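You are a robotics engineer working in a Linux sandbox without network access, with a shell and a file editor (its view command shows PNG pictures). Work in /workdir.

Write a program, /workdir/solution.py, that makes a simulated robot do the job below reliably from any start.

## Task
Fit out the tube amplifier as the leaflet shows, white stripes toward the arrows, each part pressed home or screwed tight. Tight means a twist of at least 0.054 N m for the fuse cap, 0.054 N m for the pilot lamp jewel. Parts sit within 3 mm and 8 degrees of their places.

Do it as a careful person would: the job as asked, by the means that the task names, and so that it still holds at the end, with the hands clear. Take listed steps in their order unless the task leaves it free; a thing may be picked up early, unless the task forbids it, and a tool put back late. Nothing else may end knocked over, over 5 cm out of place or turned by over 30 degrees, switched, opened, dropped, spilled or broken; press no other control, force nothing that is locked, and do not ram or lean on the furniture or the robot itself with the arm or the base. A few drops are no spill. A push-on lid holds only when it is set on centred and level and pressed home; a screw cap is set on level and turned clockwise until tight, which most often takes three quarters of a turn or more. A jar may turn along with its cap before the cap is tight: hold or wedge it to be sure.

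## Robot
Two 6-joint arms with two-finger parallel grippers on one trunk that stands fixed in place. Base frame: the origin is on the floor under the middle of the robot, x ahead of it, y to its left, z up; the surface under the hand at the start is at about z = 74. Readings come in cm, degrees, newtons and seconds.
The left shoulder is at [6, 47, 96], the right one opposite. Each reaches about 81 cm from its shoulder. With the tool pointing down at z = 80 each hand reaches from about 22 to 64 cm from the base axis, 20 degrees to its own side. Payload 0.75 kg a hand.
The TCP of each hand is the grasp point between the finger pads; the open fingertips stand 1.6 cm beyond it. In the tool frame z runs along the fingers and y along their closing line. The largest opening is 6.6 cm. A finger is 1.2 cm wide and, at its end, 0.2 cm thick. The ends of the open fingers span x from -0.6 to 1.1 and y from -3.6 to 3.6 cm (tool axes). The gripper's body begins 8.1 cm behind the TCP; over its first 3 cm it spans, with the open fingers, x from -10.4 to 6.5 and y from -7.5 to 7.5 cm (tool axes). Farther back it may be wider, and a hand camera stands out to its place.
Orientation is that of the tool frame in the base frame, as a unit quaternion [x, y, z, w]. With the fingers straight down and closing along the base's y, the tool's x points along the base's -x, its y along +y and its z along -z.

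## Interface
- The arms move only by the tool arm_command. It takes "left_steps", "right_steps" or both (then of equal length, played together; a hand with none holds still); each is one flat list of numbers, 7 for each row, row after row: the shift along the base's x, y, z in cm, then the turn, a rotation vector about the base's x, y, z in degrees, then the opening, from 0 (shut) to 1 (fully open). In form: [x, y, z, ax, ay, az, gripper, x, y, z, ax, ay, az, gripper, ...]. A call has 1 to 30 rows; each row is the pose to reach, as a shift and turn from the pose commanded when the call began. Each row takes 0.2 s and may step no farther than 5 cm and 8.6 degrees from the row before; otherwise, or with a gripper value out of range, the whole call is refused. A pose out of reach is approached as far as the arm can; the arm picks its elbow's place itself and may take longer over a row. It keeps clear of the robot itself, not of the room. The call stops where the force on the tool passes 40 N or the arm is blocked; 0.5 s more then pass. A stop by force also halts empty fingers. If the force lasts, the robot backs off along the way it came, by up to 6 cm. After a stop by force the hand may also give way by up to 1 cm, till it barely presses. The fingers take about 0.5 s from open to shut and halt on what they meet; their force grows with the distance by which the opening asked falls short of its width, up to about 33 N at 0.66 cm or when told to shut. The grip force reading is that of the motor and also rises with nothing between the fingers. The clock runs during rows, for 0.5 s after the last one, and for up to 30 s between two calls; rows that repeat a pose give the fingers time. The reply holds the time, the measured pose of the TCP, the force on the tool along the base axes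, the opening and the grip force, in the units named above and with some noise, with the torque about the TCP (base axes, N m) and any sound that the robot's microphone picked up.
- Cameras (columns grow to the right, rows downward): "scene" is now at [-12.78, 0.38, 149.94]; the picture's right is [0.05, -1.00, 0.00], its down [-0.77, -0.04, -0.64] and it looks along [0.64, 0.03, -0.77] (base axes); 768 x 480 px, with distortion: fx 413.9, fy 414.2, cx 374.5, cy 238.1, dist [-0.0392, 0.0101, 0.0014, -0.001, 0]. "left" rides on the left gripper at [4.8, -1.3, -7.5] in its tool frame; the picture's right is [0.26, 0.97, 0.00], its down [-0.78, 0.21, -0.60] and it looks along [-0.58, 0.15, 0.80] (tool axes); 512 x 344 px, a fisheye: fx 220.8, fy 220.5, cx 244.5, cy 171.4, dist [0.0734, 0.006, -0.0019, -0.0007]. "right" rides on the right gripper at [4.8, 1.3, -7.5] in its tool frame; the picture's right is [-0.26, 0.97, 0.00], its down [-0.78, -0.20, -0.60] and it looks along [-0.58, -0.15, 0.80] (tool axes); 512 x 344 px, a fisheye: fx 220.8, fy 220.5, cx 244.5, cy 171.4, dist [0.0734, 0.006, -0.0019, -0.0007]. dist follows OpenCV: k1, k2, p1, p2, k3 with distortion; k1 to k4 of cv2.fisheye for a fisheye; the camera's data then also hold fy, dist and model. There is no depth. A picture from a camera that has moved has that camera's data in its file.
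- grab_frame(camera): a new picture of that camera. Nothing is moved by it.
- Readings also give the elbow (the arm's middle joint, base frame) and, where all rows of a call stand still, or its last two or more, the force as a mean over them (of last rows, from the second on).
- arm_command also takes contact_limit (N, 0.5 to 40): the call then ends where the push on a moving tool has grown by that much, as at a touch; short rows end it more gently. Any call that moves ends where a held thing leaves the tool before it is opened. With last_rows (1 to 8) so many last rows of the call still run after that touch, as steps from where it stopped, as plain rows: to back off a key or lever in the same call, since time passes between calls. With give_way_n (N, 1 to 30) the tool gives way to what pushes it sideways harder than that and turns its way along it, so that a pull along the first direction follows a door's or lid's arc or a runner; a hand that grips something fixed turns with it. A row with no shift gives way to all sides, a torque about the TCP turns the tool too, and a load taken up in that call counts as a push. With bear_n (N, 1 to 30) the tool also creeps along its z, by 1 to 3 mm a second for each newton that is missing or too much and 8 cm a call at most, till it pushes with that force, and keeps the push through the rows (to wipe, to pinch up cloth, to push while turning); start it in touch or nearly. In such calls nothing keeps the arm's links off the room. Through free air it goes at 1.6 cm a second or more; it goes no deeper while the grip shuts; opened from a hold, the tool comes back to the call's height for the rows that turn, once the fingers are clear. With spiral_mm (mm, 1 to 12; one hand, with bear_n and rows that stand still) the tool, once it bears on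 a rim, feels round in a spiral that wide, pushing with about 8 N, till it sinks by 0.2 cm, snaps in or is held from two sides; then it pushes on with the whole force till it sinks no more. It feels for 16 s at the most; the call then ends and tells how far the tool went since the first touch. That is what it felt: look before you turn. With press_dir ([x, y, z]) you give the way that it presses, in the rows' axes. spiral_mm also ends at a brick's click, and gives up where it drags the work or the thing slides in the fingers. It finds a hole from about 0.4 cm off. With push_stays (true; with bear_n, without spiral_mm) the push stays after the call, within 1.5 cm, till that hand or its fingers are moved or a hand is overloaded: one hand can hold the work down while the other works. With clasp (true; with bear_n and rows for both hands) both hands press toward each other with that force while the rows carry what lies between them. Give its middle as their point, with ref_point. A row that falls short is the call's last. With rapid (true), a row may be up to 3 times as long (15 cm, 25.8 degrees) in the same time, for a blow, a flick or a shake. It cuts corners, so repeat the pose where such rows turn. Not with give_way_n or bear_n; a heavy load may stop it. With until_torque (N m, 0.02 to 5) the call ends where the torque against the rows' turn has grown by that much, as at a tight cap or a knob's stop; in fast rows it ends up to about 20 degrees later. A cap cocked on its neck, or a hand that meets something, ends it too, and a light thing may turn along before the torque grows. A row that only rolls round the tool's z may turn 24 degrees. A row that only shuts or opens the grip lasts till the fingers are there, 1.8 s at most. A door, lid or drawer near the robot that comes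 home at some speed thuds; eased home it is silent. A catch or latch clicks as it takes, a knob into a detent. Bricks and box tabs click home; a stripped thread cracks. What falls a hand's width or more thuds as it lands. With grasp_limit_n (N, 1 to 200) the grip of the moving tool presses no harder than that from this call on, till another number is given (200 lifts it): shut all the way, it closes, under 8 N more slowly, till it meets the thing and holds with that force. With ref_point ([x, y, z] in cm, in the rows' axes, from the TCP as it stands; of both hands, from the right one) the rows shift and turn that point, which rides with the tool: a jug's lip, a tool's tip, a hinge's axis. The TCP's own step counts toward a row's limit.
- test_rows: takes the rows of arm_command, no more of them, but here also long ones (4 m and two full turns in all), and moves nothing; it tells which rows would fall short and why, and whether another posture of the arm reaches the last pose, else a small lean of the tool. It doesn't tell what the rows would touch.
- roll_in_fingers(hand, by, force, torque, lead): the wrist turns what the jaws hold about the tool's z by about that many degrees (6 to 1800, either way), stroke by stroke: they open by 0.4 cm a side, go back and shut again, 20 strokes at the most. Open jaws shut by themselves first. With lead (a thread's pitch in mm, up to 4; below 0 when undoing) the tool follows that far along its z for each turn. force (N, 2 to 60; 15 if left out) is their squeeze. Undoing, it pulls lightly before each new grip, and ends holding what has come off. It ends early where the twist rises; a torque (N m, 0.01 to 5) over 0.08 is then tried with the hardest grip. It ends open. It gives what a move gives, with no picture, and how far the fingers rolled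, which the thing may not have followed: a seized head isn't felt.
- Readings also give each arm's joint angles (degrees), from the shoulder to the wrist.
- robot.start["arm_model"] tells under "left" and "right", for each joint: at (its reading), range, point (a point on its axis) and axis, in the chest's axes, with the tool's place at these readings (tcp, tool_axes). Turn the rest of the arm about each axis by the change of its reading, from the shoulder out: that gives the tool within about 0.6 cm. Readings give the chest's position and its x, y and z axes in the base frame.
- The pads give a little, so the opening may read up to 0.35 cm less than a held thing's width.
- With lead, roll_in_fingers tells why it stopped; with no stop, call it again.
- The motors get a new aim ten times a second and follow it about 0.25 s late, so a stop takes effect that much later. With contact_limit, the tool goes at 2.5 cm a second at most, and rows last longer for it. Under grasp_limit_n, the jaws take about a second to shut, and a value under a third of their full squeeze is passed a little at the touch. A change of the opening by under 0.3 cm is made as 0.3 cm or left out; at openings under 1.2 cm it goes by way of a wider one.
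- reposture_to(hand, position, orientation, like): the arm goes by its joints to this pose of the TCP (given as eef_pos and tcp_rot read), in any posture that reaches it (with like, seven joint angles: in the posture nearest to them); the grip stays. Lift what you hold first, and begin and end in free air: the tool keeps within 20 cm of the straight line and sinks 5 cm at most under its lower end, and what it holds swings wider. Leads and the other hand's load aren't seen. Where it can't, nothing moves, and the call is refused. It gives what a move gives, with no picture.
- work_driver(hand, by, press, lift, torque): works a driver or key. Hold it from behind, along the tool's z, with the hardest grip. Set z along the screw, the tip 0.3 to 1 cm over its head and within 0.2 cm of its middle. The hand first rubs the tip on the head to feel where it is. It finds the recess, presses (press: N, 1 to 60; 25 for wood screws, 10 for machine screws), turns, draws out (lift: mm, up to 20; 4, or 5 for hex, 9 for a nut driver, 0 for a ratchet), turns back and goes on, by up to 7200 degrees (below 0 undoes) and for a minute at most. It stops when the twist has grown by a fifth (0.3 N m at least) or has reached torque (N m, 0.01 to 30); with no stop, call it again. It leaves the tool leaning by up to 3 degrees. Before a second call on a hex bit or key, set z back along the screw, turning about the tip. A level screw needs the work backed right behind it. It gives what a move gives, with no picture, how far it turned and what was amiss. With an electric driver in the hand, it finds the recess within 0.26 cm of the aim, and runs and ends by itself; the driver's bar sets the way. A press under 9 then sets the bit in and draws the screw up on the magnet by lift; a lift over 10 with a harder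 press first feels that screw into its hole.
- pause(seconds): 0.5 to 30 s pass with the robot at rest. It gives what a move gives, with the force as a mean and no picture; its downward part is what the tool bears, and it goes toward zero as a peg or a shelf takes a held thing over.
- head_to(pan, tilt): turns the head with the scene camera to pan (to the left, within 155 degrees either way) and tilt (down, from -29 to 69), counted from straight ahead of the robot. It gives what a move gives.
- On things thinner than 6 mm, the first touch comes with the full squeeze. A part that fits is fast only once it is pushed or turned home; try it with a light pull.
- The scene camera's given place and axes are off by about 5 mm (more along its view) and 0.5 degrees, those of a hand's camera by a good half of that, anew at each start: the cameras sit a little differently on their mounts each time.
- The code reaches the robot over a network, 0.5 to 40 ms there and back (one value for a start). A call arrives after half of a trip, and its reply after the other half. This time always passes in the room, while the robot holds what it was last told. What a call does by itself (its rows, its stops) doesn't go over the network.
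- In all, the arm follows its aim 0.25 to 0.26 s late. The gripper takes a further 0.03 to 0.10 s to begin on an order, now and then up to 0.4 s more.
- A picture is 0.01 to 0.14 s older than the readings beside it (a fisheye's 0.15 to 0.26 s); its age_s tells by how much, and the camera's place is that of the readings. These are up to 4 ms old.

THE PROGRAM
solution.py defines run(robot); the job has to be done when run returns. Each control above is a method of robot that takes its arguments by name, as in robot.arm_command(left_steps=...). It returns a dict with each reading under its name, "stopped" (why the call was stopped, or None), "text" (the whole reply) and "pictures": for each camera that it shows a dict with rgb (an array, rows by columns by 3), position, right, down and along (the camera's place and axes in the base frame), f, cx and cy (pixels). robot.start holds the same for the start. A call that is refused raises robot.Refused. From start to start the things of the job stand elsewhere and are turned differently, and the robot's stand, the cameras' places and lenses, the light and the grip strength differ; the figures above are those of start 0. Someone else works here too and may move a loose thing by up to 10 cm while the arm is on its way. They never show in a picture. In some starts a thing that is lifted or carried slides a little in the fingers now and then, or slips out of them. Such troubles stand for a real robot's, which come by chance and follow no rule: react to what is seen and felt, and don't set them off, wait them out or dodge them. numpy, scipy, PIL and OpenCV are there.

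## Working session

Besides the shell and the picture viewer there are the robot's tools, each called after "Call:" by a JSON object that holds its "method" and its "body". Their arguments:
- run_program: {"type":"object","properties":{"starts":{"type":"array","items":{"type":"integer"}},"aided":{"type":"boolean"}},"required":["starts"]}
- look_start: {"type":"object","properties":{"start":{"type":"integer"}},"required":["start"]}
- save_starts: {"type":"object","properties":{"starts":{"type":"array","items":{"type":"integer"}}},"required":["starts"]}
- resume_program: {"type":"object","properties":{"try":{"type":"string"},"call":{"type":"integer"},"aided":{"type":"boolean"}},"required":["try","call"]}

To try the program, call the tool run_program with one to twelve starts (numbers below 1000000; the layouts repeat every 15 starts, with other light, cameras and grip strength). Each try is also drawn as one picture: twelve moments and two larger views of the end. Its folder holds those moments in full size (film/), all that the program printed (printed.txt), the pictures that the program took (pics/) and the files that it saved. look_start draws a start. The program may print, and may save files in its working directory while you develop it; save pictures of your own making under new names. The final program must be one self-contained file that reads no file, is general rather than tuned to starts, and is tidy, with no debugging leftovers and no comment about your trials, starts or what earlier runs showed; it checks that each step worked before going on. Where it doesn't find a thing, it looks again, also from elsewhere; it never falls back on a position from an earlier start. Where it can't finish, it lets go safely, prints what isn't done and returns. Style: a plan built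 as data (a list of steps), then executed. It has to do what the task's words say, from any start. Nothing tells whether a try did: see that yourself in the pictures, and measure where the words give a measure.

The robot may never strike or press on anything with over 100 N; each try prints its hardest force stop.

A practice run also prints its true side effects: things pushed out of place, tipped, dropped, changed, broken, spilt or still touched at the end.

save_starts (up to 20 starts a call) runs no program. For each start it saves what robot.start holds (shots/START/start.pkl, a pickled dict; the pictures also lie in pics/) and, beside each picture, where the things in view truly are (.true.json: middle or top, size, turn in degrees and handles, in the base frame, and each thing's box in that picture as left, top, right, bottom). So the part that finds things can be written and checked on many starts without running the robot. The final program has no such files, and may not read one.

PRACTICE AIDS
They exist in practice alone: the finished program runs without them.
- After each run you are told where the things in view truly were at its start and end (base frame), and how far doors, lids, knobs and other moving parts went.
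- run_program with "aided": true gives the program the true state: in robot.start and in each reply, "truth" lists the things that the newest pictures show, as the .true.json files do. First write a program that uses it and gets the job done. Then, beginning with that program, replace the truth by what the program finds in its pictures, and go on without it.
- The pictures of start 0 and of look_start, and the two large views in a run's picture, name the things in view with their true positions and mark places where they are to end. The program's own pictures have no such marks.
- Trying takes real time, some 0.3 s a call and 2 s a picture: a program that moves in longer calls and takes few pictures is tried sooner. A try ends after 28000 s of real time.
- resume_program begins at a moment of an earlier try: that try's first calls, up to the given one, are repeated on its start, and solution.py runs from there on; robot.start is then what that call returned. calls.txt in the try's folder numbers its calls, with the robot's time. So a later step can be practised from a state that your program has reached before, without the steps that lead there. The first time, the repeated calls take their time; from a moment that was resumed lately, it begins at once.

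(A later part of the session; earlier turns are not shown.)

Call:
{"method": "run_program", "body": {"starts": [60,61,62,63,64,65,69,70], "aided": true}}

```text
start 60: the program ran to its end; ended at 1657 s after 998 calls; force stops 0; side effects: none; picture: runs/027_start60/film.png
truly, at the start (base frame, cm): amplifier chassis middle [47.4, 8.9, 80.1], turned -89.0 degrees; power tube middle [66.8, 47.5, 80.2], turned -79.0 degrees; power tube middle [65.8, 41.1, 80.2], turned -134.0 degrees; power tube middle [64.9, 34.8, 80.2], turned -99.0 degrees; power tube middle [60.8, 48.3, 80.2], turned -44.0 degrees; rectifier tube middle [69.7, -23.5, 81.0], turned -112.0 degrees; plug-in capacitor middle [69.3, -16.7, 79.2], turned -57.0 degrees; plug-in capacitor middle [70.1, -29.7, 79.2], turned -137.0 degrees; preamp tube middle [59.9, 42.0, 78.3], turned -119.0 degrees; tube shield middle [28.8, 26.9, 77.1], turned -113.0 degrees; control knob middle [34.4, -13.6, 75.0], turned -103.0 degrees; preamp tube middle [58.9, 35.7, 78.3], turned -59.0 degrees; tube shield middle [46.5, 42.5, 77.1], turned -65.0 degrees; control knob middle [53.8, -27.0, 75.0], turned -65.0 degrees; preamp tube middle [53.4, 36.5, 78.3], turned -89.0 degrees; tube shield middle [42.9, 31.2, 77.1], turned -113.0 degrees
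truly, at the end (base frame, cm): amplifier chassis middle [47.4, 8.9, 80.1], turned -89.0 degrees; power tube middle [48.2, 11.8, 85.3], turned -89.0 degrees; power tube middle [48.0, 23.4, 85.3], turned -86.0 degrees; power tube middle [48.1, 17.6, 85.3], turned -89.0 degrees; power tube middle [48.3, 6.0, 85.3], turned -86.0 degrees; rectifier tube middle [48.4, 0.2, 86.0], turned -90.0 degrees; plug-in capacitor middle [43.0, -3.4, 84.3], turned -90.0 degrees; plug-in capacitor middle [48.5, -5.6, 84.3], turned -88.0 degrees; tube shield middle [42.7, 14.6, 82.8], turned 121.0 degrees; control knob middle [38.6, 0.3, 80.9], turned -15.0 degrees; tube shield middle [42.8, 8.8, 82.8], turned 129.0 degrees; control knob middle [38.6, -5.7, 80.9], turned 81.0 degrees; tube shield middle [42.7, 20.4, 82.8], turned 8.0 degrees; control knob middle [38.5, 6.3, 80.9], turned 76.0 degrees; fuse cap middle [42.9, 3.0, 82.1], turned 86.0 degrees; pilot lamp jewel middle [38.0, 23.8, 81.0], turned 157.0 degrees
off [0.03 0.04] rot [ 0.2  0.3 -0. ] F [-7.1, -14.8, 7.3]
   [923] heard: snap
[924]  pressed [ 2.49 -8.83  0.21] yaw -109.0 tilt [0.1 0.1] ['snap']
[927]  END fit 0.73 [ 0.01 -0.    0.01] tilt 0.6 marks 23 
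[927] ===== knob (8.5, -8.8)
[927] choose right [ 34.39 -13.53  74.  ] cost 0.1 h 1.4 lean 18 head -84 turn 90  
[929]  locate 1 True 0.71 [ 34.36 -13.56] TRUE d [-0.04 -0.26  0.  ] yaw -14 tilt 0
[931]  locate 1 True 0.62 [ 34.4  -13.55] TRUE d [-0.03 -0.3   0.  ] yaw -14 tilt 0
[931]  locate 2 True 0.61 [ 34.38 -13.55] TRUE d [-0.03 -0.28  0.  ] yaw -14 tilt 0
[933]  lower h 0.09 off [0.06 0.11] rot [0.5 0.  0. ] F [-3.5, -5.1, 5.6]
[937]  took opening 2.16 of 2.26 pad off [-0.07  0.03 -0.05]
[940]  view None fits 0.50 0.55 moved [-0.1   0.01  0.04] marks 25 [-0.02 -0.02  0.02] at [ 8.53 -8.96  4.51] yaw 179.1 tilt [0.7 1.7] TRUE d [ 0.01 -0.09 -0.11] yaw 74 tilt 3
[942]  view None fits 0.52 0.57 moved [-0.05 -0.01  0.  ] marks 23 [-0.05  0.    0.02] at [ 8.41 -8.85  2.55] yaw 179.2 tilt [ 0.2 -0.3] TRUE d [-0.07 -0.19 -0.05] yaw 74 tilt 1
[950]  lower h 0.10 off [0.05 0.  ] rot [-0.7 -0.7 -0.4] F [-1.6, -1.6, 8.0]
   [953] heard: snap
[954]  pressed [ 8.51 -8.8   0.23] yaw 178.7 tilt [-0.6 -0.8] ['snap']
[957]  END fit 0.77 [ 0.02  0.   -0.  ] tilt 0.5 marks 23 TRUE d [-0.05 -0.15  0.  ] yaw 74 tilt 0
[957] ===== knob (14.5, -8.8)
[957] choose right [ 53.72 -26.91  74.  ] cost 0.0 h 1.4 lean 18 head -102 turn 150  
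[960]  locate 1 True 0.71 [ 53.74 -26.93] TRUE d [ 0.07 -0.3   0.  ] yaw 24 tilt 0
[963]  locate 1 True 0.60 [ 53.77 -26.92] TRUE d [ 0.08 -0.33  0.  ] yaw 24 tilt 0
[963]  locate 2 True 0.62 [ 53.76 -26.93] TRUE d [ 0.07 -0.32  0.  ] yaw 24 tilt 0
[967]  lower h 0.04 off [0.06 0.01] rot [ 0.4  0.1 -0. ] F [-8.4, -3.6, 4.2]
[968]  took opening 2.27 of 2.26 pad off [ 0.04  0.02 -0.01]
[971]  view None fits 0.54 0.54 moved [0.02 0.03 0.02] marks None [0. 0. 0.] at [14.55 -8.95  4.1 ] yaw -120.7 tilt [ 0.3 -0.3] TRUE d [-0.01 -0.2   0.  ] yaw 171 tilt 0
[974]  view None fits 0.45 0.45 moved [0.   0.01 0.03] marks None [0. 0. 0.] at [14.52 -8.91  2.33] yaw -120.8 tilt [-0.4  0. ] TRUE d [-0.08 -0.24 -0.03] yaw 171 tilt 0
[989]  lower h 0.14 off [0.07 0.03] rot [-0.9  0.3  0.1] F [-9.8, -12.1, 13.2]
   [992] heard: snap
[993]  pressed [14.51 -8.8   0.16] yaw -120.7 tilt [-1.   0.2] ['snap']
[996]  END fit 0.69 [0.01 0.01 0.01] tilt 0.4 marks None TRUE d [-0.06 -0.25  0.  ] yaw 170 tilt 0
All parts are fitted.
real time 1729, cpu 51, calls 998

start 61: the program ran to its end; ended at 1599 s after 918 calls; force stops 0; side effects: none; picture: runs/027_start61/film.png
truly, at the start (base frame, cm): amplifier chassis middle [55.1, 1.3, 80.1], turned -90.0 degrees; power tube middle [62.0, 37.1, 80.2], turned -69.0 degrees; power tube middle [62.1, 30.7, 80.2], turned -124.0 degrees; power tube middle [62.3, 24.3, 80.2], turned -89.0 degrees; power tube middle [56.0, 36.9, 80.2], turned -34.0 degrees; rectifier tube middle [66.6, -35.0, 81.0], turned -120.0 degrees; plug-in capacitor middle [67.2, -28.2, 79.2], turned -65.0 degrees; plug-in capacitor middle [66.0, -41.1, 79.2], turned -145.0 degrees; preamp tube middle [56.1, 30.5, 78.3], turned -109.0 degrees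; tube shield middle [32.4, 12.0, 77.1], turned -125.0 degrees; control knob middle [34.2, -19.8, 75.0], turned -114.0 degrees; preamp tube middle [56.3, 24.1, 78.3], turned -49.0 degrees; tube shield middle [35.6, 20.4, 77.1], turned -74.0 degrees; control knob middle [52.9, -32.1, 75.0], turned -124.0 degrees; preamp tube middle [50.7, 24.0, 78.3], turned -79.0 degrees; tube shield middle [29.8, 25.0, 77.1], turned -98.0 degrees
truly, at the end (base frame, cm): amplifier chassis middle [55.1, 1.3, 80.1], turned -90.0 degrees; power tube middle [55.9, 10.0, 85.3], turned -89.0 degrees; power tube middle [56.0, -1.6, 85.3], turned -91.0 degrees; power tube middle [55.9, 4.2, 85.3], turned -90.0 degrees; power tube middle [55.9, 15.8, 85.3], turned -90.0 degrees; rectifier tube middle [56.0, -7.4, 86.0], turned -88.0 degrees; plug-in capacitor middle [50.6, -10.9, 84.3], turned -90.0 degrees; plug-in capacitor middle [56.2, -13.2, 84.3], turned -89.0 degrees; tube shield middle [50.5, 1.3, 82.8], turned 31.0 degrees; control knob middle [46.2, -13.2, 80.9], turned 10.0 degrees; tube shield middle [50.5, 7.1, 82.8], turned 155.0 degrees; control knob middle [46.2, -1.2, 80.9], turned 43.0 degrees; tube shield middle [50.5, 12.9, 82.8], turned 55.0 degrees; control knob middle [46.2, -7.2, 80.9], turned 21.0 degrees; fuse cap middle [50.6, -4.5, 82.1], turned 125.0 degrees; pilot lamp jewel middle [45.9, 16.3, 81.0], turned 118.0 degrees
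e fits 0.62 0.62 moved [-0.05 -0.   -0.04] marks 22 [-0.05  0.    0.01] at [ 2.31 -8.8   2.52] yaw -102.1 tilt [-0.2  0.2] TRUE d [-0.01 -0.2  -0.02] yaw 133 tilt 0
[850]  lower h 0.11 off [-0.03  0.02] rot [-0.8  0.3 -0.3] F [-3.5, -5.7, 5.4]
   [852] heard: snap
[853]  pressed [ 2.49 -8.82  0.2 ] yaw -102.5 tilt [-0.6  0.1] ['snap']
[856]  END fit 0.77 [ 0.01  0.   -0.01] tilt 0.3 marks 22 TRUE d [ 0.  -0.1  0. ] yaw 133 tilt 0
[856] ===== knob (8.5, -8.8)
[856] choose right [ 45.56 -35.01  74.  ] cost 0.1 h 1.4 lean 18 head -126 turn 132  
[859]  locate 1 True 0.79 [ 45.6  -35.07] 
[862]  locate 1 True 0.79 [ 45.6  -35.06] 
[862]  locate 2 True 0.79 [ 45.6  -35.06] 
[864]  lower h -0.02 off [0.06 0.01] rot [ 0.  -0.1  0.1] F [-11.1, -5.3, 3.2]
[865]  took opening 2.18 of 2.26 pad off [ 0.08  0.01 -0.02]
[868]  view None fits 0.71 0.71 moved [-0.01  0.01  0.03] marks 26 [-0.03 -0.    0.04] at [ 8.32 -8.77  4.61] yaw -138.3 tilt [ 0.9 -0.1] 
[870]  view None fits 0.66 0.66 moved [0.   0.02 0.01] marks 22 [-0.04  0.03  0.02] at [ 8.47 -8.91  2.32] yaw -138.3 tilt [-0.4  0.1] 
[879]  lower h 0.11 off [ 0.01 -0.01] rot [-1.2 -0.  -0.6] F [-3.3, -3.9, 6.1]
   [882] heard: snap
[883]  pressed [ 8.48 -8.83  0.19] yaw -139.1 tilt [-0.8  0.1] ['snap']
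[886]  END fit 0.74 [ 0.02 -0.   -0.04] tilt 1.0 marks 20 
[886] ===== knob (14.5, -8.8)
[886] choose right [ 34.21 -19.91  74.  ] cost 0.0 h 1.4 lean 18 head -96 turn 126  
[888]  locate 1 True 0.83 [ 34.25 -19.91] TRUE d [ 0.1  -0.15  0.  ] yaw -24 tilt 0
[890]  locate 1 True 0.73 [ 34.25 -19.93] TRUE d [ 0.08 -0.15  0.  ] yaw -24 tilt 0
[890]  locate 2 True 0.77 [ 34.25 -19.92] TRUE d [ 0.09 -0.15  0.  ] yaw -24 tilt 0
[892]  lower h -0.02 off [-0.02 -0.07] rot [-0.1  0.1 -0.2] F [0.2, -0.6, 4.2]
[893]  took opening 2.18 of 2.26 pad off [ 0.01 -0.11 -0.03]
[897]  view None fits 0.59 0.59 moved [-0.01  0.04  0.02] marks None [0. 0. 0.] at [14.32 -8.93  3.89] yaw -144.2 tilt [-0.1  0.9] TRUE d [ 0.08 -0.07  0.01] yaw 101 tilt 0
[899]  view None fits 0.63 0.65 moved [-0.02  0.03  0.03] marks None [0. 0. 0.] at [14.4  -8.82  2.49] yaw -144.1 tilt [-0.2 -0. ] TRUE d [ 0.1  -0.08  0.01] yaw 101 tilt 1
[908]  lower h 0.11 off [0.02 0.05] rot [-0.4  0.3 -0.2] F [-2.6, -2.5, 8.5]
   [912] heard: snap
[913]  pressed [14.48 -8.83  0.21] yaw -144.4 tilt [-0.6  0.2] ['snap']
[916]  END fit 0.76 [ 0.02  0.01 -0.05] tilt 0.3 marks 13 TRUE d [ 0.  -0.1  0. ] yaw 100 tilt 0
All parts are fitted.
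real time 1562, cpu 52, calls 918

start 62: the program ran to its end; ended at 1619 s after 979 calls; force stops 0; side effects: none; picture: runs/027_start62/film.png
truly, at the start (base frame, cm): amplifier chassis middle [55.7, 9.6, 80.1], turned -84.0 degrees; power tube middle [65.2, 48.9, 80.2], turned -90.0 degrees; power tube middle [63.0, 42.9, 80.2], turned -145.0 degrees; power tube middle [60.8, 36.9, 80.2], turned -110.0 degrees; power tube middle [59.6, 51.0, 80.2], turned -55.0 degrees; rectifier tube middle [67.1, -25.9, 81.0], turned -124.0 degrees; plug-in capacitor middle [68.2, -19.2, 79.2], turned -69.0 degrees; plug-in capacitor middle [66.1, -32.0, 79.2], turned -149.0 degrees; preamp tube middle [57.4, 45.0, 78.3], turned -130.0 degrees; tube shield middle [31.3, 26.9, 77.1], turned -89.0 degrees; control knob middle [29.6, -8.5, 75.0], turned -93.0 degrees; preamp tube middle [55.2, 38.9, 78.3], turned -70.0 degrees; tube shield middle [37.3, 33.5, 77.1], turned -96.0 degrees; control knob middle [28.7, -15.3, 75.0], turned -65.0 degrees; preamp tube middle [49.9, 40.8, 78.3], turned -100.0 degrees; tube shield middle [32.2, 44.4, 77.1], turned -59.0 degrees
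truly, at the end (base frame, cm): amplifier chassis middle [55.7, 9.6, 80.1], turned -84.0 degrees; power tube middle [56.8, 6.8, 85.3], turned -85.0 degrees; power tube middle [55.0, 24.1, 85.3], turned -79.0 degrees; power tube middle [55.6, 18.3, 85.3], turned -84.0 degrees; power tube middle [56.2, 12.5, 85.3], turned -84.0 degrees; rectifier tube middle [57.4, 1.0, 86.0], turned -80.0 degrees; plug-in capacitor middle [52.3, -3.0, 84.3], turned -84.0 degrees; plug-in capacitor middle [58.0, -4.8, 84.3], turned -83.0 degrees; tube shield middle [50.5, 14.9, 82.8], turned 151.0 degrees; control knob middle [47.0, 6.2, 80.9], turned 30.0 degrees; tube shield middle [51.1, 9.1, 82.8], turned 127.0 degrees; control knob middle [48.2, -5.8, 80.9], turned 62.0 degrees; tube shield middle [49.9, 20.7, 82.8], turned 148.0 degrees; control knob middle [47.6, 0.2, 80.9], turned 38.0 degrees; fuse cap middle [51.7, 3.3, 82.1], turned 169.0 degrees; pilot lamp jewel middle [45.0, 23.6, 81.0], turned -174.0 degrees
.2 fits 0.56 0.59 moved [ 0.06 -0.   -0.06] marks 18 [-0.01 -0.01 -0.02] at [ 2.44 -8.71  1.22] yaw -149.2 tilt [-1.   0.9] TRUE d [-0.06 -0.19 -0.12] yaw 115 tilt 3
[910]  lower h 0.12 off [0.06 0.04] rot [ 0.3 -0.  -0.1] F [-1.3, 0.9, 9.6]
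   [914] heard: snap
[915]  pressed [ 2.51 -8.77  0.19] yaw -149.2 tilt [ 0.6 -0.3] ['snap']
[918]  END fit 0.76 [-0.01  0.01  0.01] tilt 0.4 marks 20 TRUE d [-0.03 -0.21  0.  ] yaw 114 tilt 0
[918] ===== knob (8.5, -8.8)
[918] choose right [ 34.65 -20.54  74.  ] cost 0.1 h 1.4 lean 24 head -96 turn 120  
[920]  locate 1 True 0.77 [ 34.63 -20.5 ] 
[922]  locate 1 True 0.71 [ 34.61 -20.51] 
[922]  locate 2 True 0.71 [ 34.62 -20.51] 
[924]  lower h 0.10 off [-0.02 -0.09] rot [ 0.1  0.  -0.1] F [-2.3, -2.7, 4.8]
[925]  took opening 2.24 of 2.26 pad off [-0.01 -0.07  0.09]
[928]  view None fits 0.50 0.50 moved [ 0.01 -0.04 -0.  ] marks 25 [-0.02 -0.05 -0.01] at [ 8.69 -8.95  3.93] yaw -155.7 tilt [0.2 0.3] 
[930]  view None fits 0.59 0.59 moved [ 0.   -0.04  0.01] marks 24 [-0.02 -0.07  0.  ] at [ 8.56 -8.94  2.39] yaw -155.5 tilt [0.3 0.3] 
[939]  lower h 0.12 off [-0.03  0.03] rot [-0.3  0.3 -0.4] F [-10.6, -13.7, 5.4]
   [943] heard: snap
[944]  pressed [ 8.54 -8.94  0.18] yaw -156.4 tilt [0.6 0.2] ['snap']
[947]  END fit 0.77 [0.   0.01 0.  ] tilt 0.5 marks 21 
[947] ===== knob (14.5, -8.8)
[947] choose right [ 28.51 -15.38  74.  ] cost 0.0 h 1.4 lean 18 head -84 turn 126  
[949]  locate 1 True 0.73 [ 28.49 -15.36] TRUE d [-0.05 -0.34  0.  ] yaw 19 tilt 0
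[951]  locate 1 True 0.70 [ 28.5 -15.4] TRUE d [-0.08 -0.35  0.  ] yaw 19 tilt 0
[951]  locate 2 True 0.68 [ 28.5  -15.38] TRUE d [-0.07 -0.34  0.  ] yaw 19 tilt 0
[953]  lower h -0.02 off [0.   0.01] rot [ 0.5 -0.3 -0.3] F [-4.7, -8.6, 5.1]
[954]  took opening 2.15 of 2.26 pad off [ 0.03  0.04 -0.02]
[957]  view None fits 0.54 0.54 moved [ 0.01 -0.05  0.01] marks None [0. 0. 0.] at [14.69 -9.13  3.86] yaw -149.4 tilt [-0.1  0.4] TRUE d [-0.09 -0.24 -0.06] yaw 145 tilt 0
[959]  view None fits 0.58 0.58 moved [ 0.01 -0.05  0.01] marks None [0. 0. 0.] at [14.44 -8.69  2.68] yaw -149.2 tilt [-0.  -0.5] TRUE d [-0.09 -0.16 -0.08] yaw 145 tilt 0
[970]  lower h 0.14 off [ 0.   -0.03] rot [-0.5  0.3  0.2] F [-16.7, -17.3, 11.6]
   [973] heard: snap
[974]  pressed [14.54 -8.84  0.21] yaw -149.4 tilt [-0.1  0.1] ['snap']
[977]  END fit 0.75 [ 0.01 -0.03  0.02] tilt 0.3 marks None TRUE d [ 0.03 -0.27  0.  ] yaw 146 tilt 0
All parts are fitted.
real time 1691, cpu 51, calls 979

start 63: the program ran to its end; ended at 1611 s after 898 calls; force stops 0; side effects: none; picture: runs/027_start63/film.png
truly, at the start (base frame, cm): amplifier chassis middle [50.4, -0.7, 80.1], turned -77.0 degrees; power tube middle [59.4, 40.9, 80.2], turned -73.0 degrees; power tube middle [59.0, 34.5, 80.2], turned -128.0 degrees; power tube middle [58.7, 28.2, 80.2], turned -93.0 degrees; power tube middle [53.4, 41.3, 80.2], turned -38.0 degrees; rectifier tube middle [58.9, -32.5, 81.0], turned -120.0 degrees; plug-in capacitor middle [59.4, -25.8, 79.2], turned -65.0 degrees; plug-in capacitor middle [58.3, -38.7, 79.2], turned -145.0 degrees; preamp tube middle [53.0, 34.9, 78.3], turned -113.0 degrees; tube shield middle [30.5, 19.2, 77.1], turned -59.0 degrees; control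 knob middle [29.0, -13.0, 75.0], turned -74.0 degrees; preamp tube middle [52.7, 28.5, 78.3], turned -53.0 degrees; tube shield middle [39.2, 25.5, 77.1], turned -85.0 degrees; control knob middle [38.5, -27.4, 75.0], turned -88.0 degrees; preamp tube middle [47.1, 28.8, 78.3], turned -83.0 degrees; tube shield middle [30.8, 34.4, 77.1], turned -74.0 degrees
truly, at the end (base frame, cm): amplifier chassis middle [50.4, -0.7, 80.1], turned -77.0 degrees; power tube middle [49.2, 8.0, 85.3], turned -76.0 degrees; power tube middle [51.8, -3.3, 85.3], turned -76.0 degrees; power tube middle [50.5, 2.3, 85.3], turned -79.0 degrees; power tube middle [47.4, 40.5, 77.8], turned -78.0 degrees; rectifier tube middle [53.1, -9.0, 86.0], turned -77.0 degrees; plug-in capacitor middle [48.8, -13.6, 84.3], turned -76.0 degrees; plug-in capacitor middle [54.6, -14.6, 84.3], turned -76.0 degrees; tube shield middle [44.6, 3.9, 82.8], turned -170.0 degrees; control knob middle [42.2, -5.1, 80.9], turned 66.0 degrees; tube shield middle [45.9, -1.7, 82.8], turned 141.0 degrees; control knob middle [43.5, -11.0, 80.9], turned 43.0 degrees; tube shield middle [43.3, 9.6, 82.8], turned 122.0 degrees; control knob middle [44.9, -16.8, 80.9], turned 60.0 degrees; fuse cap middle [47.2, -7.4, 82.1], turned 61.0 degrees; pilot lamp jewel middle [38.1, 11.9, 81.0], turned 148.0 degrees
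3 -0.02 -0.  ] at [ 2.62 -8.81  2.68] yaw -144.9 tilt [-0.2  0. ] TRUE d [-0.08 -0.2   0.02] yaw 143 tilt 0
[823]  lower h 0.10 off [ 0.01 -0.03] rot [-0.7  0.  -0.3] F [-8.2, -10.2, 4.7]
   [829] heard: snap
[830]  pressed [ 2.53 -8.82  0.19] yaw -146.1 tilt [-0.2 -0. ] ['snap']
[833]  END fit 0.74 [ 0.02  0.01 -0.03] tilt 0.2 marks 22 TRUE d [-0.06 -0.18  0.  ] yaw 143 tilt 0
[833] ===== knob (8.5, -8.8)
[833] choose right [ 38.36 -27.32  74.  ] cost 0.1 h 1.4 lean 18 head -114 turn 132  
[836]  locate 1 True 0.83 [ 38.35 -27.27] TRUE d [-0.09 -0.29  0.  ] yaw -11 tilt 0
[838]  locate 1 True 0.82 [ 38.32 -27.27] TRUE d [-0.08 -0.26  0.  ] yaw -11 tilt 0
[838]  locate 2 True 0.78 [ 38.33 -27.27] TRUE d [-0.08 -0.27  0.  ] yaw -11 tilt 0
[840]  lower h -0.02 off [-0.01 -0.08] rot [ 0.2  0.1 -0.3] F [0.7, 0.9, 2.9]
[841]  took opening 2.19 of 2.26 pad off [ 0.03 -0.13 -0.07]
[845]  view None fits 0.68 0.66 moved [ 0.    0.04 -0.02] marks 24 [ 0.   -0.    0.01] at [ 8.59 -8.87  4.19] yaw -151.3 tilt [0.6 0.7] TRUE d [-0.   -0.19  0.01] yaw 121 tilt 0
[848]  view None fits 0.58 0.59 moved [ 0.02  0.03 -0.04] marks 23 [-0.02 -0.01  0.01] at [ 8.58 -8.81  2.29] yaw -150.7 tilt [-0.7  0.2] TRUE d [-0.   -0.25  0.01] yaw 121 tilt 1
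[858]  lower h 0.09 off [0.07 0.03] rot [-0.9  0.2 -0.4] F [-3.5, -3.2, 11.2]
   [861] heard: snap
[862]  pressed [ 8.5 -8.8  0.2] yaw -151.3 tilt [-0.8  0.5] ['snap']
[865]  END fit 0.77 [ 0.01  0.   -0.03] tilt 0.5 marks 21 TRUE d [-0.02 -0.24  0.  ] yaw 120 tilt 0
[865] ===== knob (14.5, -8.8)
[865] choose right [ 41.5  -38.95  74.  ] cost 0.1 h 1.4 lean 18 head -132 turn 144  
[867]  locate 1 True 0.74 [ 41.49 -38.85] 
[869]  locate 1 True 0.74 [ 41.48 -38.87] 
[869]  locate 2 True 0.73 [ 41.48 -38.86] 
[872]  lower h -0.21 off [-0.05 -0.06] rot [ 0.1  0.4 -0. ] F [-9.2, -3.4, 3.1]
[874]  took opening 2.25 of 2.26 pad off [0.26 0.09 0.06]
[878]  view None fits 0.69 0.69 moved [-0.03  0.01  0.03] marks None [0. 0. 0.] at [14.51 -8.74  4.05] yaw -139.4 tilt [0.1 0.5] 
[880]  view None fits 0.58 0.58 moved [-0.02  0.02  0.01] marks 17 [-0.02  0.01 -0.  ] at [14.45 -8.84  2.59] yaw -139.0 tilt [0.2 0.1] 
[887]  lower h 0.10 off [ 0.   -0.04] rot [-0.5  0.5 -0.2] F [-4.6, -3.9, 4.7]
   [892] heard: snap
[893]  pressed [14.5  -8.79  0.18] yaw -139.6 tilt [0.  0.5] ['snap']
[896]  END fit 0.81 [ 0.02  0.01 -0.04] tilt 0.4 marks 14 
Not done: the power tube at -14.5, 1.0 cm from the middle of the chassis.
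real time 1531, cpu 69, calls 898

start 64: the program ran to its end; ended at 1471 s after 852 calls; force stops 0; side effects: none; picture: runs/027_start64/film.png
truly, at the start (base frame, cm): amplifier chassis middle [49.8, -2.7, 80.1], turned -89.0 degrees; power tube middle [66.0, 39.0, 80.2], turned -87.0 degrees; power tube middle [64.2, 32.8, 80.2], turned -142.0 degrees; power tube middle [62.4, 26.7, 80.2], turned -107.0 degrees; power tube middle [60.3, 40.7, 80.2], turned -52.0 degrees; rectifier tube middle [59.6, -35.6, 81.0], turned -108.0 degrees; plug-in capacitor middle [58.8, -28.9, 79.2], turned -53.0 degrees; plug-in capacitor middle [60.3, -41.8, 79.2], turned -133.0 degrees; preamp tube middle [58.5, 34.5, 78.3], turned -127.0 degrees; tube shield middle [39.7, 23.9, 77.1], turned -105.0 degrees; control knob middle [29.2, -13.6, 75.0], turned -65.0 degrees; preamp tube middle [56.7, 28.4, 78.3], turned -67.0 degrees; tube shield middle [34.6, 15.3, 77.1], turned -114.0 degrees; control knob middle [38.7, -25.6, 75.0], turned -102.0 degrees; preamp tube middle [51.3, 30.0, 78.3], turned -97.0 degrees; tube shield middle [32.2, 26.9, 77.1], turned -117.0 degrees
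truly, at the end (base frame, cm): amplifier chassis middle [49.8, -2.8, 80.1], turned -89.0 degrees; power tube middle [50.7, -5.6, 85.3], turned -88.0 degrees; power tube middle [50.3, 11.8, 85.3], turned -88.0 degrees; power tube middle [50.6, 0.2, 85.3], turned -91.0 degrees; power tube middle [50.4, 6.0, 85.3], turned -89.0 degrees; rectifier tube middle [50.8, -11.4, 86.0], turned -89.0 degrees; plug-in capacitor middle [45.6, -15.1, 84.3], turned -91.0 degrees; plug-in capacitor middle [51.0, -17.2, 84.3], turned -89.0 degrees; tube shield middle [45.2, -2.9, 82.8], turned 110.0 degrees; control knob middle [40.9, -5.5, 80.9], turned 66.0 degrees; tube shield middle [45.0, 8.7, 82.8], turned 55.0 degrees; control knob middle [41.2, -17.5, 80.9], turned 126.0 degrees; tube shield middle [45.1, 2.9, 82.8], turned 117.0 degrees; control knob middle [41.0, -11.5, 80.9], turned -56.0 degrees; fuse cap middle [45.4, -8.7, 82.1], turned 132.0 degrees; pilot lamp jewel middle [40.3, 12.0, 81.0], turned 145.0 degrees
74.  ] cost 0.1 h 1.4 lean 18 head -126 turn 54  
[784]  locate 1 False 0.05 [ 41.15 -33.4 ] 
fit: the knob is not where it was
[788] survey 19 [49.94 -2.98] [('knob', [39.0, -25.6]), ('knob', [45.6, -30.8])]
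[788] ===== knob (8.5, -8.8)
[788] choose right [ 45.64 -30.77  74.  ] cost 0.1 h 1.4 lean 18 head -126 turn 54  
[791]  locate 1 True 0.83 [ 45.64 -31.01] TRUE d [-0.04 -0.15  0.  ] yaw -21 tilt 0
[794]  locate 1 True 0.78 [ 45.64 -31.  ] TRUE d [-0.03 -0.16  0.  ] yaw -21 tilt 0
[794]  locate 2 True 0.80 [ 45.64 -31.  ] TRUE d [-0.03 -0.16  0.  ] yaw -21 tilt 0
[797]  lower h 0.01 off [0.06 0.06] rot [ 0.2 -0.2  0.1] F [1.4, 0.5, 4.2]
[798]  took opening 2.18 of 2.26 pad off [ 0.03  0.05 -0.02]
[801]  view None fits 0.47 0.48 moved [ 0.01 -0.04 -0.07] marks None [0. 0. 0.] at [ 8.58 -8.87  3.76] yaw 143.1 tilt [0.7 0.3] TRUE d [ 0.07 -0.09  0.04] yaw 33 tilt 0
[803]  view None fits 0.51 0.52 moved [-0.01 -0.01 -0.02] marks None [0. 0. 0.] at [ 8.34 -8.79  2.6 ] yaw 143.0 tilt [0. 0.] TRUE d [ 0.11 -0.16  0.  ] yaw 33 tilt 0
[814]  lower h 0.10 off [0.03 0.09] rot [-0.6  0.5 -0.5] F [-4.0, -1.7, 11.7]
   [817] heard: snap
[818]  pressed [ 8.44 -8.8   0.21] yaw 142.3 tilt [-0.2  0.6] ['snap']
[821]  END fit 0.63 [0.03 0.   0.  ] tilt 0.6 marks None TRUE d [ 0.05 -0.15  0.  ] yaw 33 tilt 0
[821] ===== knob (14.5, -8.8)
[821] choose right [ 39.05 -25.64  74.  ] cost 0.1 h 1.4 lean 12 head 168 turn -132  
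[824]  locate 1 True 0.55 [ 38.97 -25.77] TRUE d [-0.02 -0.17  0.  ] yaw -13 tilt 0
[826]  locate 1 True 0.54 [ 38.95 -25.75] TRUE d [ 0.   -0.16  0.  ] yaw -13 tilt 0
[826]  locate 2 True 0.53 [ 38.96 -25.76] TRUE d [-0.01 -0.16  0.  ] yaw -13 tilt 0
[828]  lower h -0.04 off [-0.18 -0.07] rot [ 0.2  0.1 -0.4] F [-0.6, -2.3, 6.0]
[830]  took opening 2.28 of 2.26 pad off [-0.02  0.11 -0.14]
[834]  view None fits 0.59 0.60 moved [ 0.01  0.01 -0.02] marks None [0. 0. 0.] at [14.74 -9.02  3.71] yaw -43.0 tilt [-0.4  1.3] TRUE d [ 0.   -0.04 -0.11] yaw -145 tilt 1
[836]  view None fits 0.63 0.64 moved [-0.01  0.02 -0.02] marks None [0. 0. 0.] at [14.56 -8.77  2.58] yaw -42.9 tilt [-0.   0.2] TRUE d [-0.01 -0.09 -0.08] yaw -145 tilt 1
[844]  lower h 0.10 off [-0.06  0.  ] rot [-0.7  0.4  0.1] F [-9.2, -7.4, 3.9]
   [846] heard: snap
[847]  pressed [14.5  -8.8   0.21] yaw -42.7 tilt [-0.6  0.4] ['snap']
[850]  END fit 0.74 [ 0.01 -0.   -0.03] tilt 0.3 marks None TRUE d [ 0.05 -0.06  0.  ] yaw -145 tilt 0
All parts are fitted.
real time 1408, cpu 55, calls 852

start 65: the program ran to its end; ended at 1527 s after 854 calls; force stops 0; side effects: none; picture: runs/027_start65/film.png
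truly, at the start (base frame, cm): amplifier chassis middle [51.3, -0.8, 80.1], turned -92.0 degrees; power tube middle [57.3, 43.2, 80.2], turned -35.0 degrees; power tube middle [61.0, 38.0, 80.2], turned -90.0 degrees; power tube middle [64.6, 32.8, 80.2], turned -55.0 degrees; power tube middle [52.4, 39.8, 80.2], turned 0.0 degrees; rectifier tube middle [64.4, -34.6, 81.0], turned -109.0 degrees; plug-in capacitor middle [63.6, -27.9, 79.2], turned -54.0 degrees; plug-in capacitor middle [65.0, -40.8, 79.2], turned -134.0 degrees; preamp tube middle [56.1, 34.6, 78.3], turned -75.0 degrees; tube shield middle [38.0, 22.9, 77.1], turned -98.0 degrees; control knob middle [31.4, -23.4, 75.0], turned -125.0 degrees; preamp tube middle [59.7, 29.3, 78.3], turned -15.0 degrees; tube shield middle [37.3, 28.4, 77.1], turned -115.0 degrees; control knob middle [39.8, -31.1, 75.0], turned -86.0 degrees; preamp tube middle [55.2, 26.1, 78.3], turned -45.0 degrees; tube shield middle [28.3, 23.1, 77.1], turned -84.0 degrees
truly, at the end (base frame, cm): amplifier chassis middle [51.3, -0.8, 80.1], turned -92.0 degrees; power tube middle [52.4, 7.8, 85.3], turned -92.0 degrees; power tube middle [52.1, -3.7, 85.3], turned -93.0 degrees; power tube middle [52.2, 2.1, 85.3], turned -92.0 degrees; power tube middle [52.6, 13.6, 85.3], turned -93.0 degrees; rectifier tube middle [51.9, -9.5, 86.0], turned -93.0 degrees; plug-in capacitor middle [46.4, -12.9, 84.3], turned -91.0 degrees; plug-in capacitor middle [51.7, -15.3, 84.3], turned -93.0 degrees; tube shield middle [46.7, -0.7, 82.8], turned 52.0 degrees; control knob middle [42.1, -9.0, 80.9], turned -11.0 degrees; tube shield middle [47.1, 10.9, 82.8], turned 28.0 degrees; control knob middle [41.9, -15.0, 80.9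], turned 95.0 degrees; tube shield middle [46.9, 5.1, 82.8], turned 78.0 degrees; control knob middle [42.3, -3.0, 80.9], turned -165.0 degrees; fuse cap middle [46.6, -6.5, 82.1], turned 33.0 degrees; pilot lamp jewel middle [42.6, 14.5, 81.0], turned 62.0 degrees
 h 1.4 lean 18 head -120 turn 54  
[791]  locate 1 False 0.08 [ 40.1  -31.14] 
fit: the knob is not where it was
[795] survey 19 [51.42 -0.71] [('knob', [32.6, -34.7]), ('knob', [31.6, -23.3])]
[795] ===== knob (8.5, -8.8)
[795] choose right [ 31.64 -23.33  74.  ] cost 0.1 h 1.4 lean 18 head -180 turn 114  
[798]  locate 1 True 0.69 [ 31.79 -23.32] TRUE d [ 0.11 -0.14  0.  ] yaw -33 tilt 0
[802]  locate 1 True 0.65 [ 31.78 -23.32] TRUE d [ 0.11 -0.12  0.  ] yaw -33 tilt 0
[802]  locate 2 True 0.66 [ 31.79 -23.32] TRUE d [ 0.11 -0.13  0.  ] yaw -33 tilt 0
[804]  lower h 0.05 off [ 0.07 -0.03] rot [ 0.  -0.5  0.2] F [1.9, 1.0, 5.4]
[805]  took opening 2.23 of 2.26 pad off [ 0.08 -0.05  0.04]
[809]  view None fits 0.63 0.64 moved [-0.   -0.03 -0.04] marks 10 [-0.01  0.02  0.02] at [ 8.5  -8.71  4.23] yaw -154.3 tilt [0.5 0.5] TRUE d [ 0.02 -0.1   0.07] yaw 81 tilt 0
[811]  view None fits 0.49 0.50 moved [-0.01 -0.01 -0.06] marks None [0. 0. 0.] at [ 8.45 -8.77  2.58] yaw -154.4 tilt [ 0.3 -0.1] TRUE d [ 0.07 -0.14  0.02] yaw 81 tilt 1
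[818]  lower h 0.06 off [0.05 0.02] rot [-0.3  0.  -0.1] F [-12.4, -14.5, 3.9]
   [821] heard: snap
[822]  pressed [ 8.49 -8.78  0.15] yaw -154.7 tilt [-0.2 -0.1] ['snap']
[825]  END fit 0.77 [ 0.01 -0.01 -0.03] tilt 0.4 marks 10 TRUE d [ 0.02 -0.11  0.  ] yaw 81 tilt 0
[825] ===== knob (14.5, -8.8)
[825] choose right [ 32.63 -34.74  74.  ] cost 0.1 h 1.4 lean 18 head -114 turn 180  
[827]  locate 1 True 0.76 [ 32.77 -34.66] TRUE d [ 0.06 -0.05  0.  ] yaw 7 tilt 0
[829]  locate 1 True 0.81 [ 32.79 -34.68] TRUE d [ 0.05 -0.07  0.  ] yaw 7 tilt 0
[829]  locate 2 True 0.76 [ 32.78 -34.67] TRUE d [ 0.05 -0.06  0.  ] yaw 7 tilt 0
[831]  lower h -0.01 off [-0.03 -0.05] rot [-0.2  0.2 -0.2] F [-5.7, -3.3, 4.9]
[832]  took opening 2.20 of 2.26 pad off [ 0.01 -0.04 -0.01]
[836]  view None fits 0.60 0.61 moved [-0.03 -0.03  0.04] marks 11 [-0. -0.  0.] at [14.55 -8.76  4.05] yaw -88.2 tilt [-0.1  0. ] TRUE d [ 0.07 -0.04 -0.05] yaw -173 tilt 0
[838]  view None fits 0.58 0.59 moved [-0.02 -0.03 -0.  ] marks 8 [-0.03 -0.02  0.01] at [14.53 -8.7   2.58] yaw -88.3 tilt [-0.4  0.3] TRUE d [ 0.08 -0.09  0.02] yaw -173 tilt 1
[845]  lower h 0.10 off [0.09 0.04] rot [-0.8  0.5  0.5] F [0.0, -1.0, 11.7]
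   [848] heard: snap
[849]  pressed [14.52 -8.81  0.17] yaw -87.1 tilt [-0.9  0.5] ['snap']
[852]  END fit 0.69 [ 0.01  0.01 -0.  ] tilt 0.6 marks 8 TRUE d [ 0.02 -0.1   0.  ] yaw -173 tilt 0
All parts are fitted.
real time 1448, cpu 56, calls 854

start 69: the program ran to its end; ended at 1821 s after 1084 calls; force stops 0; side effects: none; picture: runs/027_start69/film.png
truly, at the start (base frame, cm): amplifier chassis middle [57.6, -3.0, 80.1], turned -94.0 degrees; power tube middle [59.7, 37.1, 80.2], turned -58.0 degrees; power tube middle [61.0, 30.8, 80.2], turned -113.0 degrees; power tube middle [62.4, 24.6, 80.2], turned -78.0 degrees; power tube middle [53.8, 35.8, 80.2], turned -23.0 degrees; rectifier tube middle [59.7, -36.9, 81.0], turned -105.0 degrees; plug-in capacitor middle [58.5, -30.2, 79.2], turned -50.0 degrees; plug-in capacitor middle [60.8, -43.0, 79.2], turned -130.0 degrees; preamp tube middle [55.2, 29.5, 78.3], turned -98.0 degrees; tube shield middle [31.7, 14.3, 77.1], turned -92.0 degrees; control knob middle [38.2, -15.9, 75.0], turned -92.0 degrees; preamp tube middle [56.5, 23.3, 78.3], turned -38.0 degrees; tube shield middle [38.8, 25.2, 77.1], turned -99.0 degrees; control knob middle [37.8, -24.1, 75.0], turned -114.0 degrees; preamp tube middle [51.1, 22.1, 78.3], turned -68.0 degrees; tube shield middle [32.6, 21.7, 77.1], turned -112.0 degrees
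truly, at the end (base frame, cm): amplifier chassis middle [57.6, -3.0, 80.1], turned -94.0 degrees; power tube middle [59.5, 11.4, 85.3], turned -95.0 degrees; power tube middle [58.6, -0.2, 85.3], turned -96.0 degrees; power tube middle [59.1, 5.6, 85.3], turned -95.0 degrees; power tube middle [58.2, -6.0, 85.3], turned -94.0 degrees; rectifier tube middle [57.7, -11.7, 86.0], turned -94.0 degrees; plug-in capacitor middle [57.3, -17.5, 84.3], turned -95.0 degrees; plug-in capacitor middle [52.1, -14.8, 84.3], turned -95.0 degrees; tube shield middle [53.0, -2.6, 82.8], turned 124.0 degrees; control knob middle [48.5, -4.8, 80.9], turned 40.0 degrees; tube shield middle [53.5, 3.1, 82.8], turned 120.0 degrees; control knob middle [48.0, -10.8, 80.9], turned -1.0 degrees; tube shield middle [53.9, 8.9, 82.8], turned 123.0 degrees; control knob middle [47.5, -16.8, 80.9], turned 25.0 degrees; fuse cap middle [52.6, -8.4, 82.1], turned 8.0 degrees; pilot lamp jewel middle [49.6, 12.7, 81.0], turned -155.0 degrees
 -0.36  0.  ] yaw -20 tilt 0
[1012]  lower h -0.09 off [-0.16 -0.12] rot [-0.1  0.1  0. ] F [0.6, 1.3, 3.3]
[1015]  took opening 2.28 of 2.26 pad off [ 0.07  0.12 -0.01]
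[1019]  view None fits 0.70 0.71 moved [-0.01 -0.02  0.06] marks 23 [-0.04 -0.03  0.01] at [ 8.65 -8.76  3.85] yaw -152.0 tilt [-0.2  0.2] TRUE d [-0.1  -0.27  0.05] yaw 93 tilt 0
[1021]  view None fits 0.75 0.76 moved [-0.03 -0.02  0.07] marks 21 [-0.03 -0.01  0.04] at [ 8.51 -8.76  2.39] yaw -152.1 tilt [0.  0.5] TRUE d [-0.06 -0.27  0.01] yaw 93 tilt 0
[1028]  lower h 0.09 off [-0.02  0.01] rot [-0.4  0.5 -0.2] F [-3.6, -3.7, 4.3]
   [1031] heard: snap
[1032]  pressed [ 8.51 -8.82  0.21] yaw -152.1 tilt [0.  0.3] ['snap']
[1035]  END fit 0.73 [ 0.01 -0.   -0.03] tilt 0.2 marks 17 TRUE d [-0.05 -0.23  0.  ] yaw 93 tilt 0
[1035] ===== knob (14.5, -8.8)
[1035] choose right [ 33.42 -30.3   74.  ] cost 0.0 h 1.4 lean 18 head -108 turn 138  
[1037]  locate 1 False 0.07 [ 33.42 -30.3 ] 
fit: the knob is not where it was
[1041] survey 19 [57.26 -2.57] [('knob', [35.2, -36.0])]
[1041] ===== knob (14.5, -8.8)
[1041] choose right [ 35.23 -36.    74.  ] cost 0.0 h 1.4 lean 18 head -120 turn 150  
[1044]  locate 1 True 0.81 [ 35.15 -36.11] TRUE d [-0.15 -0.36  0.  ] yaw -30 tilt 0
[1046]  locate 1 True 0.79 [ 35.16 -36.1 ] TRUE d [-0.14 -0.37  0.  ] yaw -30 tilt 0
[1046]  locate 2 True 0.79 [ 35.16 -36.11] TRUE d [-0.15 -0.36  0.  ] yaw -30 tilt 0
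[1048]  lower h 0.04 off [ 0.04 -0.06] rot [ 0.2 -0.2 -0.2] F [4.0, 1.5, 4.3]
[1049]  took opening 2.28 of 2.26 pad off [ 0.03 -0.07  0.02]
[1053]  view None fits 0.76 0.76 moved [-0.01 -0.02  0.  ] marks None [0. 0. 0.] at [14.6  -8.75  3.88] yaw -116.1 tilt [-0.1  0.4] TRUE d [-0.14 -0.26  0.02] yaw 120 tilt 0
[1055]  view None fits 0.69 0.69 moved [ 0.   -0.03 -0.  ] marks None [0. 0. 0.] at [14.48 -8.74  2.41] yaw -116.1 tilt [0.1 0.5] TRUE d [-0.11 -0.28 -0.01] yaw 120 tilt 0
[1061]  lower h 0.97 off [0.13 0.09] rot [0.2 0.1 0.1] F [-10.0, -7.4, 13.4]
[1063]  view 1.17 fits 0.58 0.67 moved [-0.1  -0.08  0.01] marks None [0. 0. 0.] at [14.5  -8.78  1.19] yaw -115.9 tilt [-3.1  4.9] TRUE d [-0.13 -0.24 -0.19] yaw 120 tilt 7
[1074]  lower h 0.11 off [-0.02  0.02] rot [ 0.7 -0.5  0. ] F [-6.3, -4.9, 6.8]
   [1078] heard: snap
[1079]  pressed [14.5  -8.8   0.21] yaw -115.8 tilt [ 1.  -0.3] ['snap']
[1082]  END fit 0.84 [ 0.01 -0.01 -0.02] tilt 0.2 marks None TRUE d [-0.03 -0.31  0.  ] yaw 119 tilt 0
All parts are fitted.
real time 1808, cpu 57, calls 1084

start 70: the program ran to its end; ended at 1659 s after 1012 calls; force stops 0; side effects: none; picture: runs/027_start70/film.png
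truly, at the start (base frame, cm): amplifier chassis middle [58.1, -2.6, 80.1], turned -84.0 degrees; power tube middle [65.5, 39.2, 80.2], turned -63.0 degrees; power tube middle [66.3, 32.9, 80.2], turned -118.0 degrees; power tube middle [67.1, 26.5, 80.2], turned -83.0 degrees; power tube middle [59.6, 38.5, 80.2], turned -28.0 degrees; rectifier tube middle [63.2, -36.2, 81.0], turned -109.0 degrees; plug-in capacitor middle [62.4, -29.4, 79.2], turned -54.0 degrees; plug-in capacitor middle [63.9, -42.3, 79.2], turned -134.0 degrees; preamp tube middle [60.3, 32.2, 78.3], turned -103.0 degrees; tube shield middle [37.4, 23.8, 77.1], turned -57.0 degrees; control knob middle [32.8, -21.5, 75.0], turned -73.0 degrees; preamp tube middle [61.1, 25.8, 78.3], turned -43.0 degrees; tube shield middle [43.1, 19.9, 77.1], turned -73.0 degrees; control knob middle [46.7, -34.9, 75.0], turned -111.0 degrees; preamp tube middle [55.5, 25.1, 78.3], turned -73.0 degrees; tube shield middle [45.8, 28.5, 77.1], turned -88.0 degrees
truly, at the end (base frame, cm): amplifier chassis middle [58.1, -2.6, 80.1], turned -84.0 degrees; power tube middle [57.4, 11.9, 85.3], turned -84.0 degrees; power tube middle [58.6, 0.3, 85.3], turned -85.0 degrees; power tube middle [58.0, 6.1, 85.3], turned -84.0 degrees; power tube middle [59.1, -5.4, 85.3], turned -85.0 degrees; rectifier tube middle [59.7, -11.2, 86.0], turned -82.0 degrees; plug-in capacitor middle [54.9, -15.2, 84.3], turned -83.0 degrees; plug-in capacitor middle [60.4, -17.0, 84.3], turned -85.0 degrees; tube shield middle [52.3, 8.4, 82.8], turned 175.0 degrees; control knob middle [50.0, -12.0, 80.9], turned 120.0 degrees; tube shield middle [52.9, 2.7, 82.8], turned 149.0 degrees; control knob middle [49.4, -6.0, 80.9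], turned 135.0 degrees; tube shield middle [53.5, -3.1, 82.8], turned 112.0 degrees; control knob middle [50.6, -18.0, 80.9], turned 179.0 degrees; fuse cap middle [54.1, -8.9, 82.1], turned 93.0 degrees; pilot lamp jewel middle [47.4, 11.4, 81.0], turned -147.0 degrees
 heard: snap
[935]  pressed [ 2.55 -8.82  0.17] yaw -29.8 tilt [-0.6 -0.1] ['snap']
[938]  END fit 0.77 [ 0.02  0.01 -0.04] tilt 0.4 marks 21 TRUE d [-0.03 -0.21  0.  ] yaw -141 tilt 0
[938] ===== knob (8.5, -8.8)
[938] choose right [ 32.34 -21.54  74.  ] cost 0.1 h 1.4 lean 18 head -180 turn 192  
[940]  locate 1 True 0.62 [ 32.39 -21.49] TRUE d [-0.12 -0.31  0.  ] yaw 11 tilt 0
[942]  locate 1 True 0.58 [ 32.42 -21.48] TRUE d [-0.11 -0.35  0.  ] yaw 11 tilt 0
[942]  locate 2 True 0.57 [ 32.41 -21.49] TRUE d [-0.12 -0.33  0.  ] yaw 11 tilt 0
[945]  lower h 0.05 off [0.06 0.1 ] rot [ 0.2 -0.1  0.1] F [-0.1, -0.4, 3.9]
[946]  took opening 2.19 of 2.26 pad off [0.   0.06 0.03]
[950]  view None fits 0.72 0.73 moved [ 0.08  0.04 -0.03] marks 23 [-0.   -0.01  0.02] at [ 8.63 -8.73  4.01] yaw -83.7 tilt [0.4 0.4] TRUE d [-0.02 -0.21 -0.01] yaw -156 tilt 0
[952]  view None fits 0.67 0.67 moved [ 0.08  0.03 -0.03] marks 24 [-0.01 -0.03 -0.04] at [ 8.58 -8.75  2.61] yaw -83.5 tilt [-0.3  0. ] TRUE d [ 0.02 -0.3  -0.01] yaw -156 tilt 1
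[960]  lower h 1.12 off [0.09 0.09] rot [-0.3  0.  -0.1] F [-0.7, -0.4, 6.5]
[962]  view 1.28 fits 0.61 0.62 moved [0.06 0.03 0.  ] marks 21 [-0.03 -0.01  0.  ] at [ 8.49 -8.77  1.27] yaw -83.9 tilt [-0.3  0.2] TRUE d [ 0.01 -0.27 -0.07] yaw -156 tilt 1
[973]  lower h 0.11 off [ 0.04 -0.01] rot [ 0.1  0.3 -0.3] F [-3.5, -2.0, 8.3]
   [976] heard: snap
[977]  pressed [ 8.5  -8.87  0.22] yaw -84.5 tilt [0.2 0.3] ['snap']
[980]  END fit 0.73 [ 0.01 -0.   -0.05] tilt 0.9 marks 17 TRUE d [ 0.   -0.24  0.  ] yaw -156 tilt 0
[980] ===== knob (14.5, -8.8)
[980] choose right [ 36.97 -30.2   74.  ] cost 0.0 h 1.4 lean 18 head 162 turn -120  
[983]  locate 1 True 0.64 [ 37.02 -30.21] 
[985]  locate 1 True 0.61 [ 37.11 -30.19] 
[985]  locate 2 True 0.48 [ 37.07 -30.19] 
[987]  lower h 0.01 off [-0.09 -0.04] rot [-0.   0.1  0. ] F [-9.7, -3.2, 3.8]
[988]  took opening 2.27 of 2.26 pad off [ 0.01 -0.03  0.01]
[992]  view None fits 0.70 0.71 moved [ 0.01  0.01 -0.02] marks None [0. 0. 0.] at [14.65 -8.65  4.02] yaw -35.8 tilt [-0.3 -0. ] 
[994]  view None fits 0.66 0.67 moved [ 0.01  0.02 -0.02] marks None [0. 0. 0.] at [14.54 -8.78  2.54] yaw -35.6 tilt [0.2 0.2] 
[1002]  lower h 0.10 off [0.03 0.03] rot [-0.3  0.7 -0. ] F [3.4, 0.4, 9.3]
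   [1006] heard: snap
[1007]  pressed [14.53 -8.82  0.19] yaw -35.8 tilt [-0.2  0.6] ['snap']
[1010]  END fit 0.81 [ 0.01 -0.01 -0.03] tilt 0.2 marks None 
All parts are fitted.
real time 1586, cpu 49, calls 1012
```

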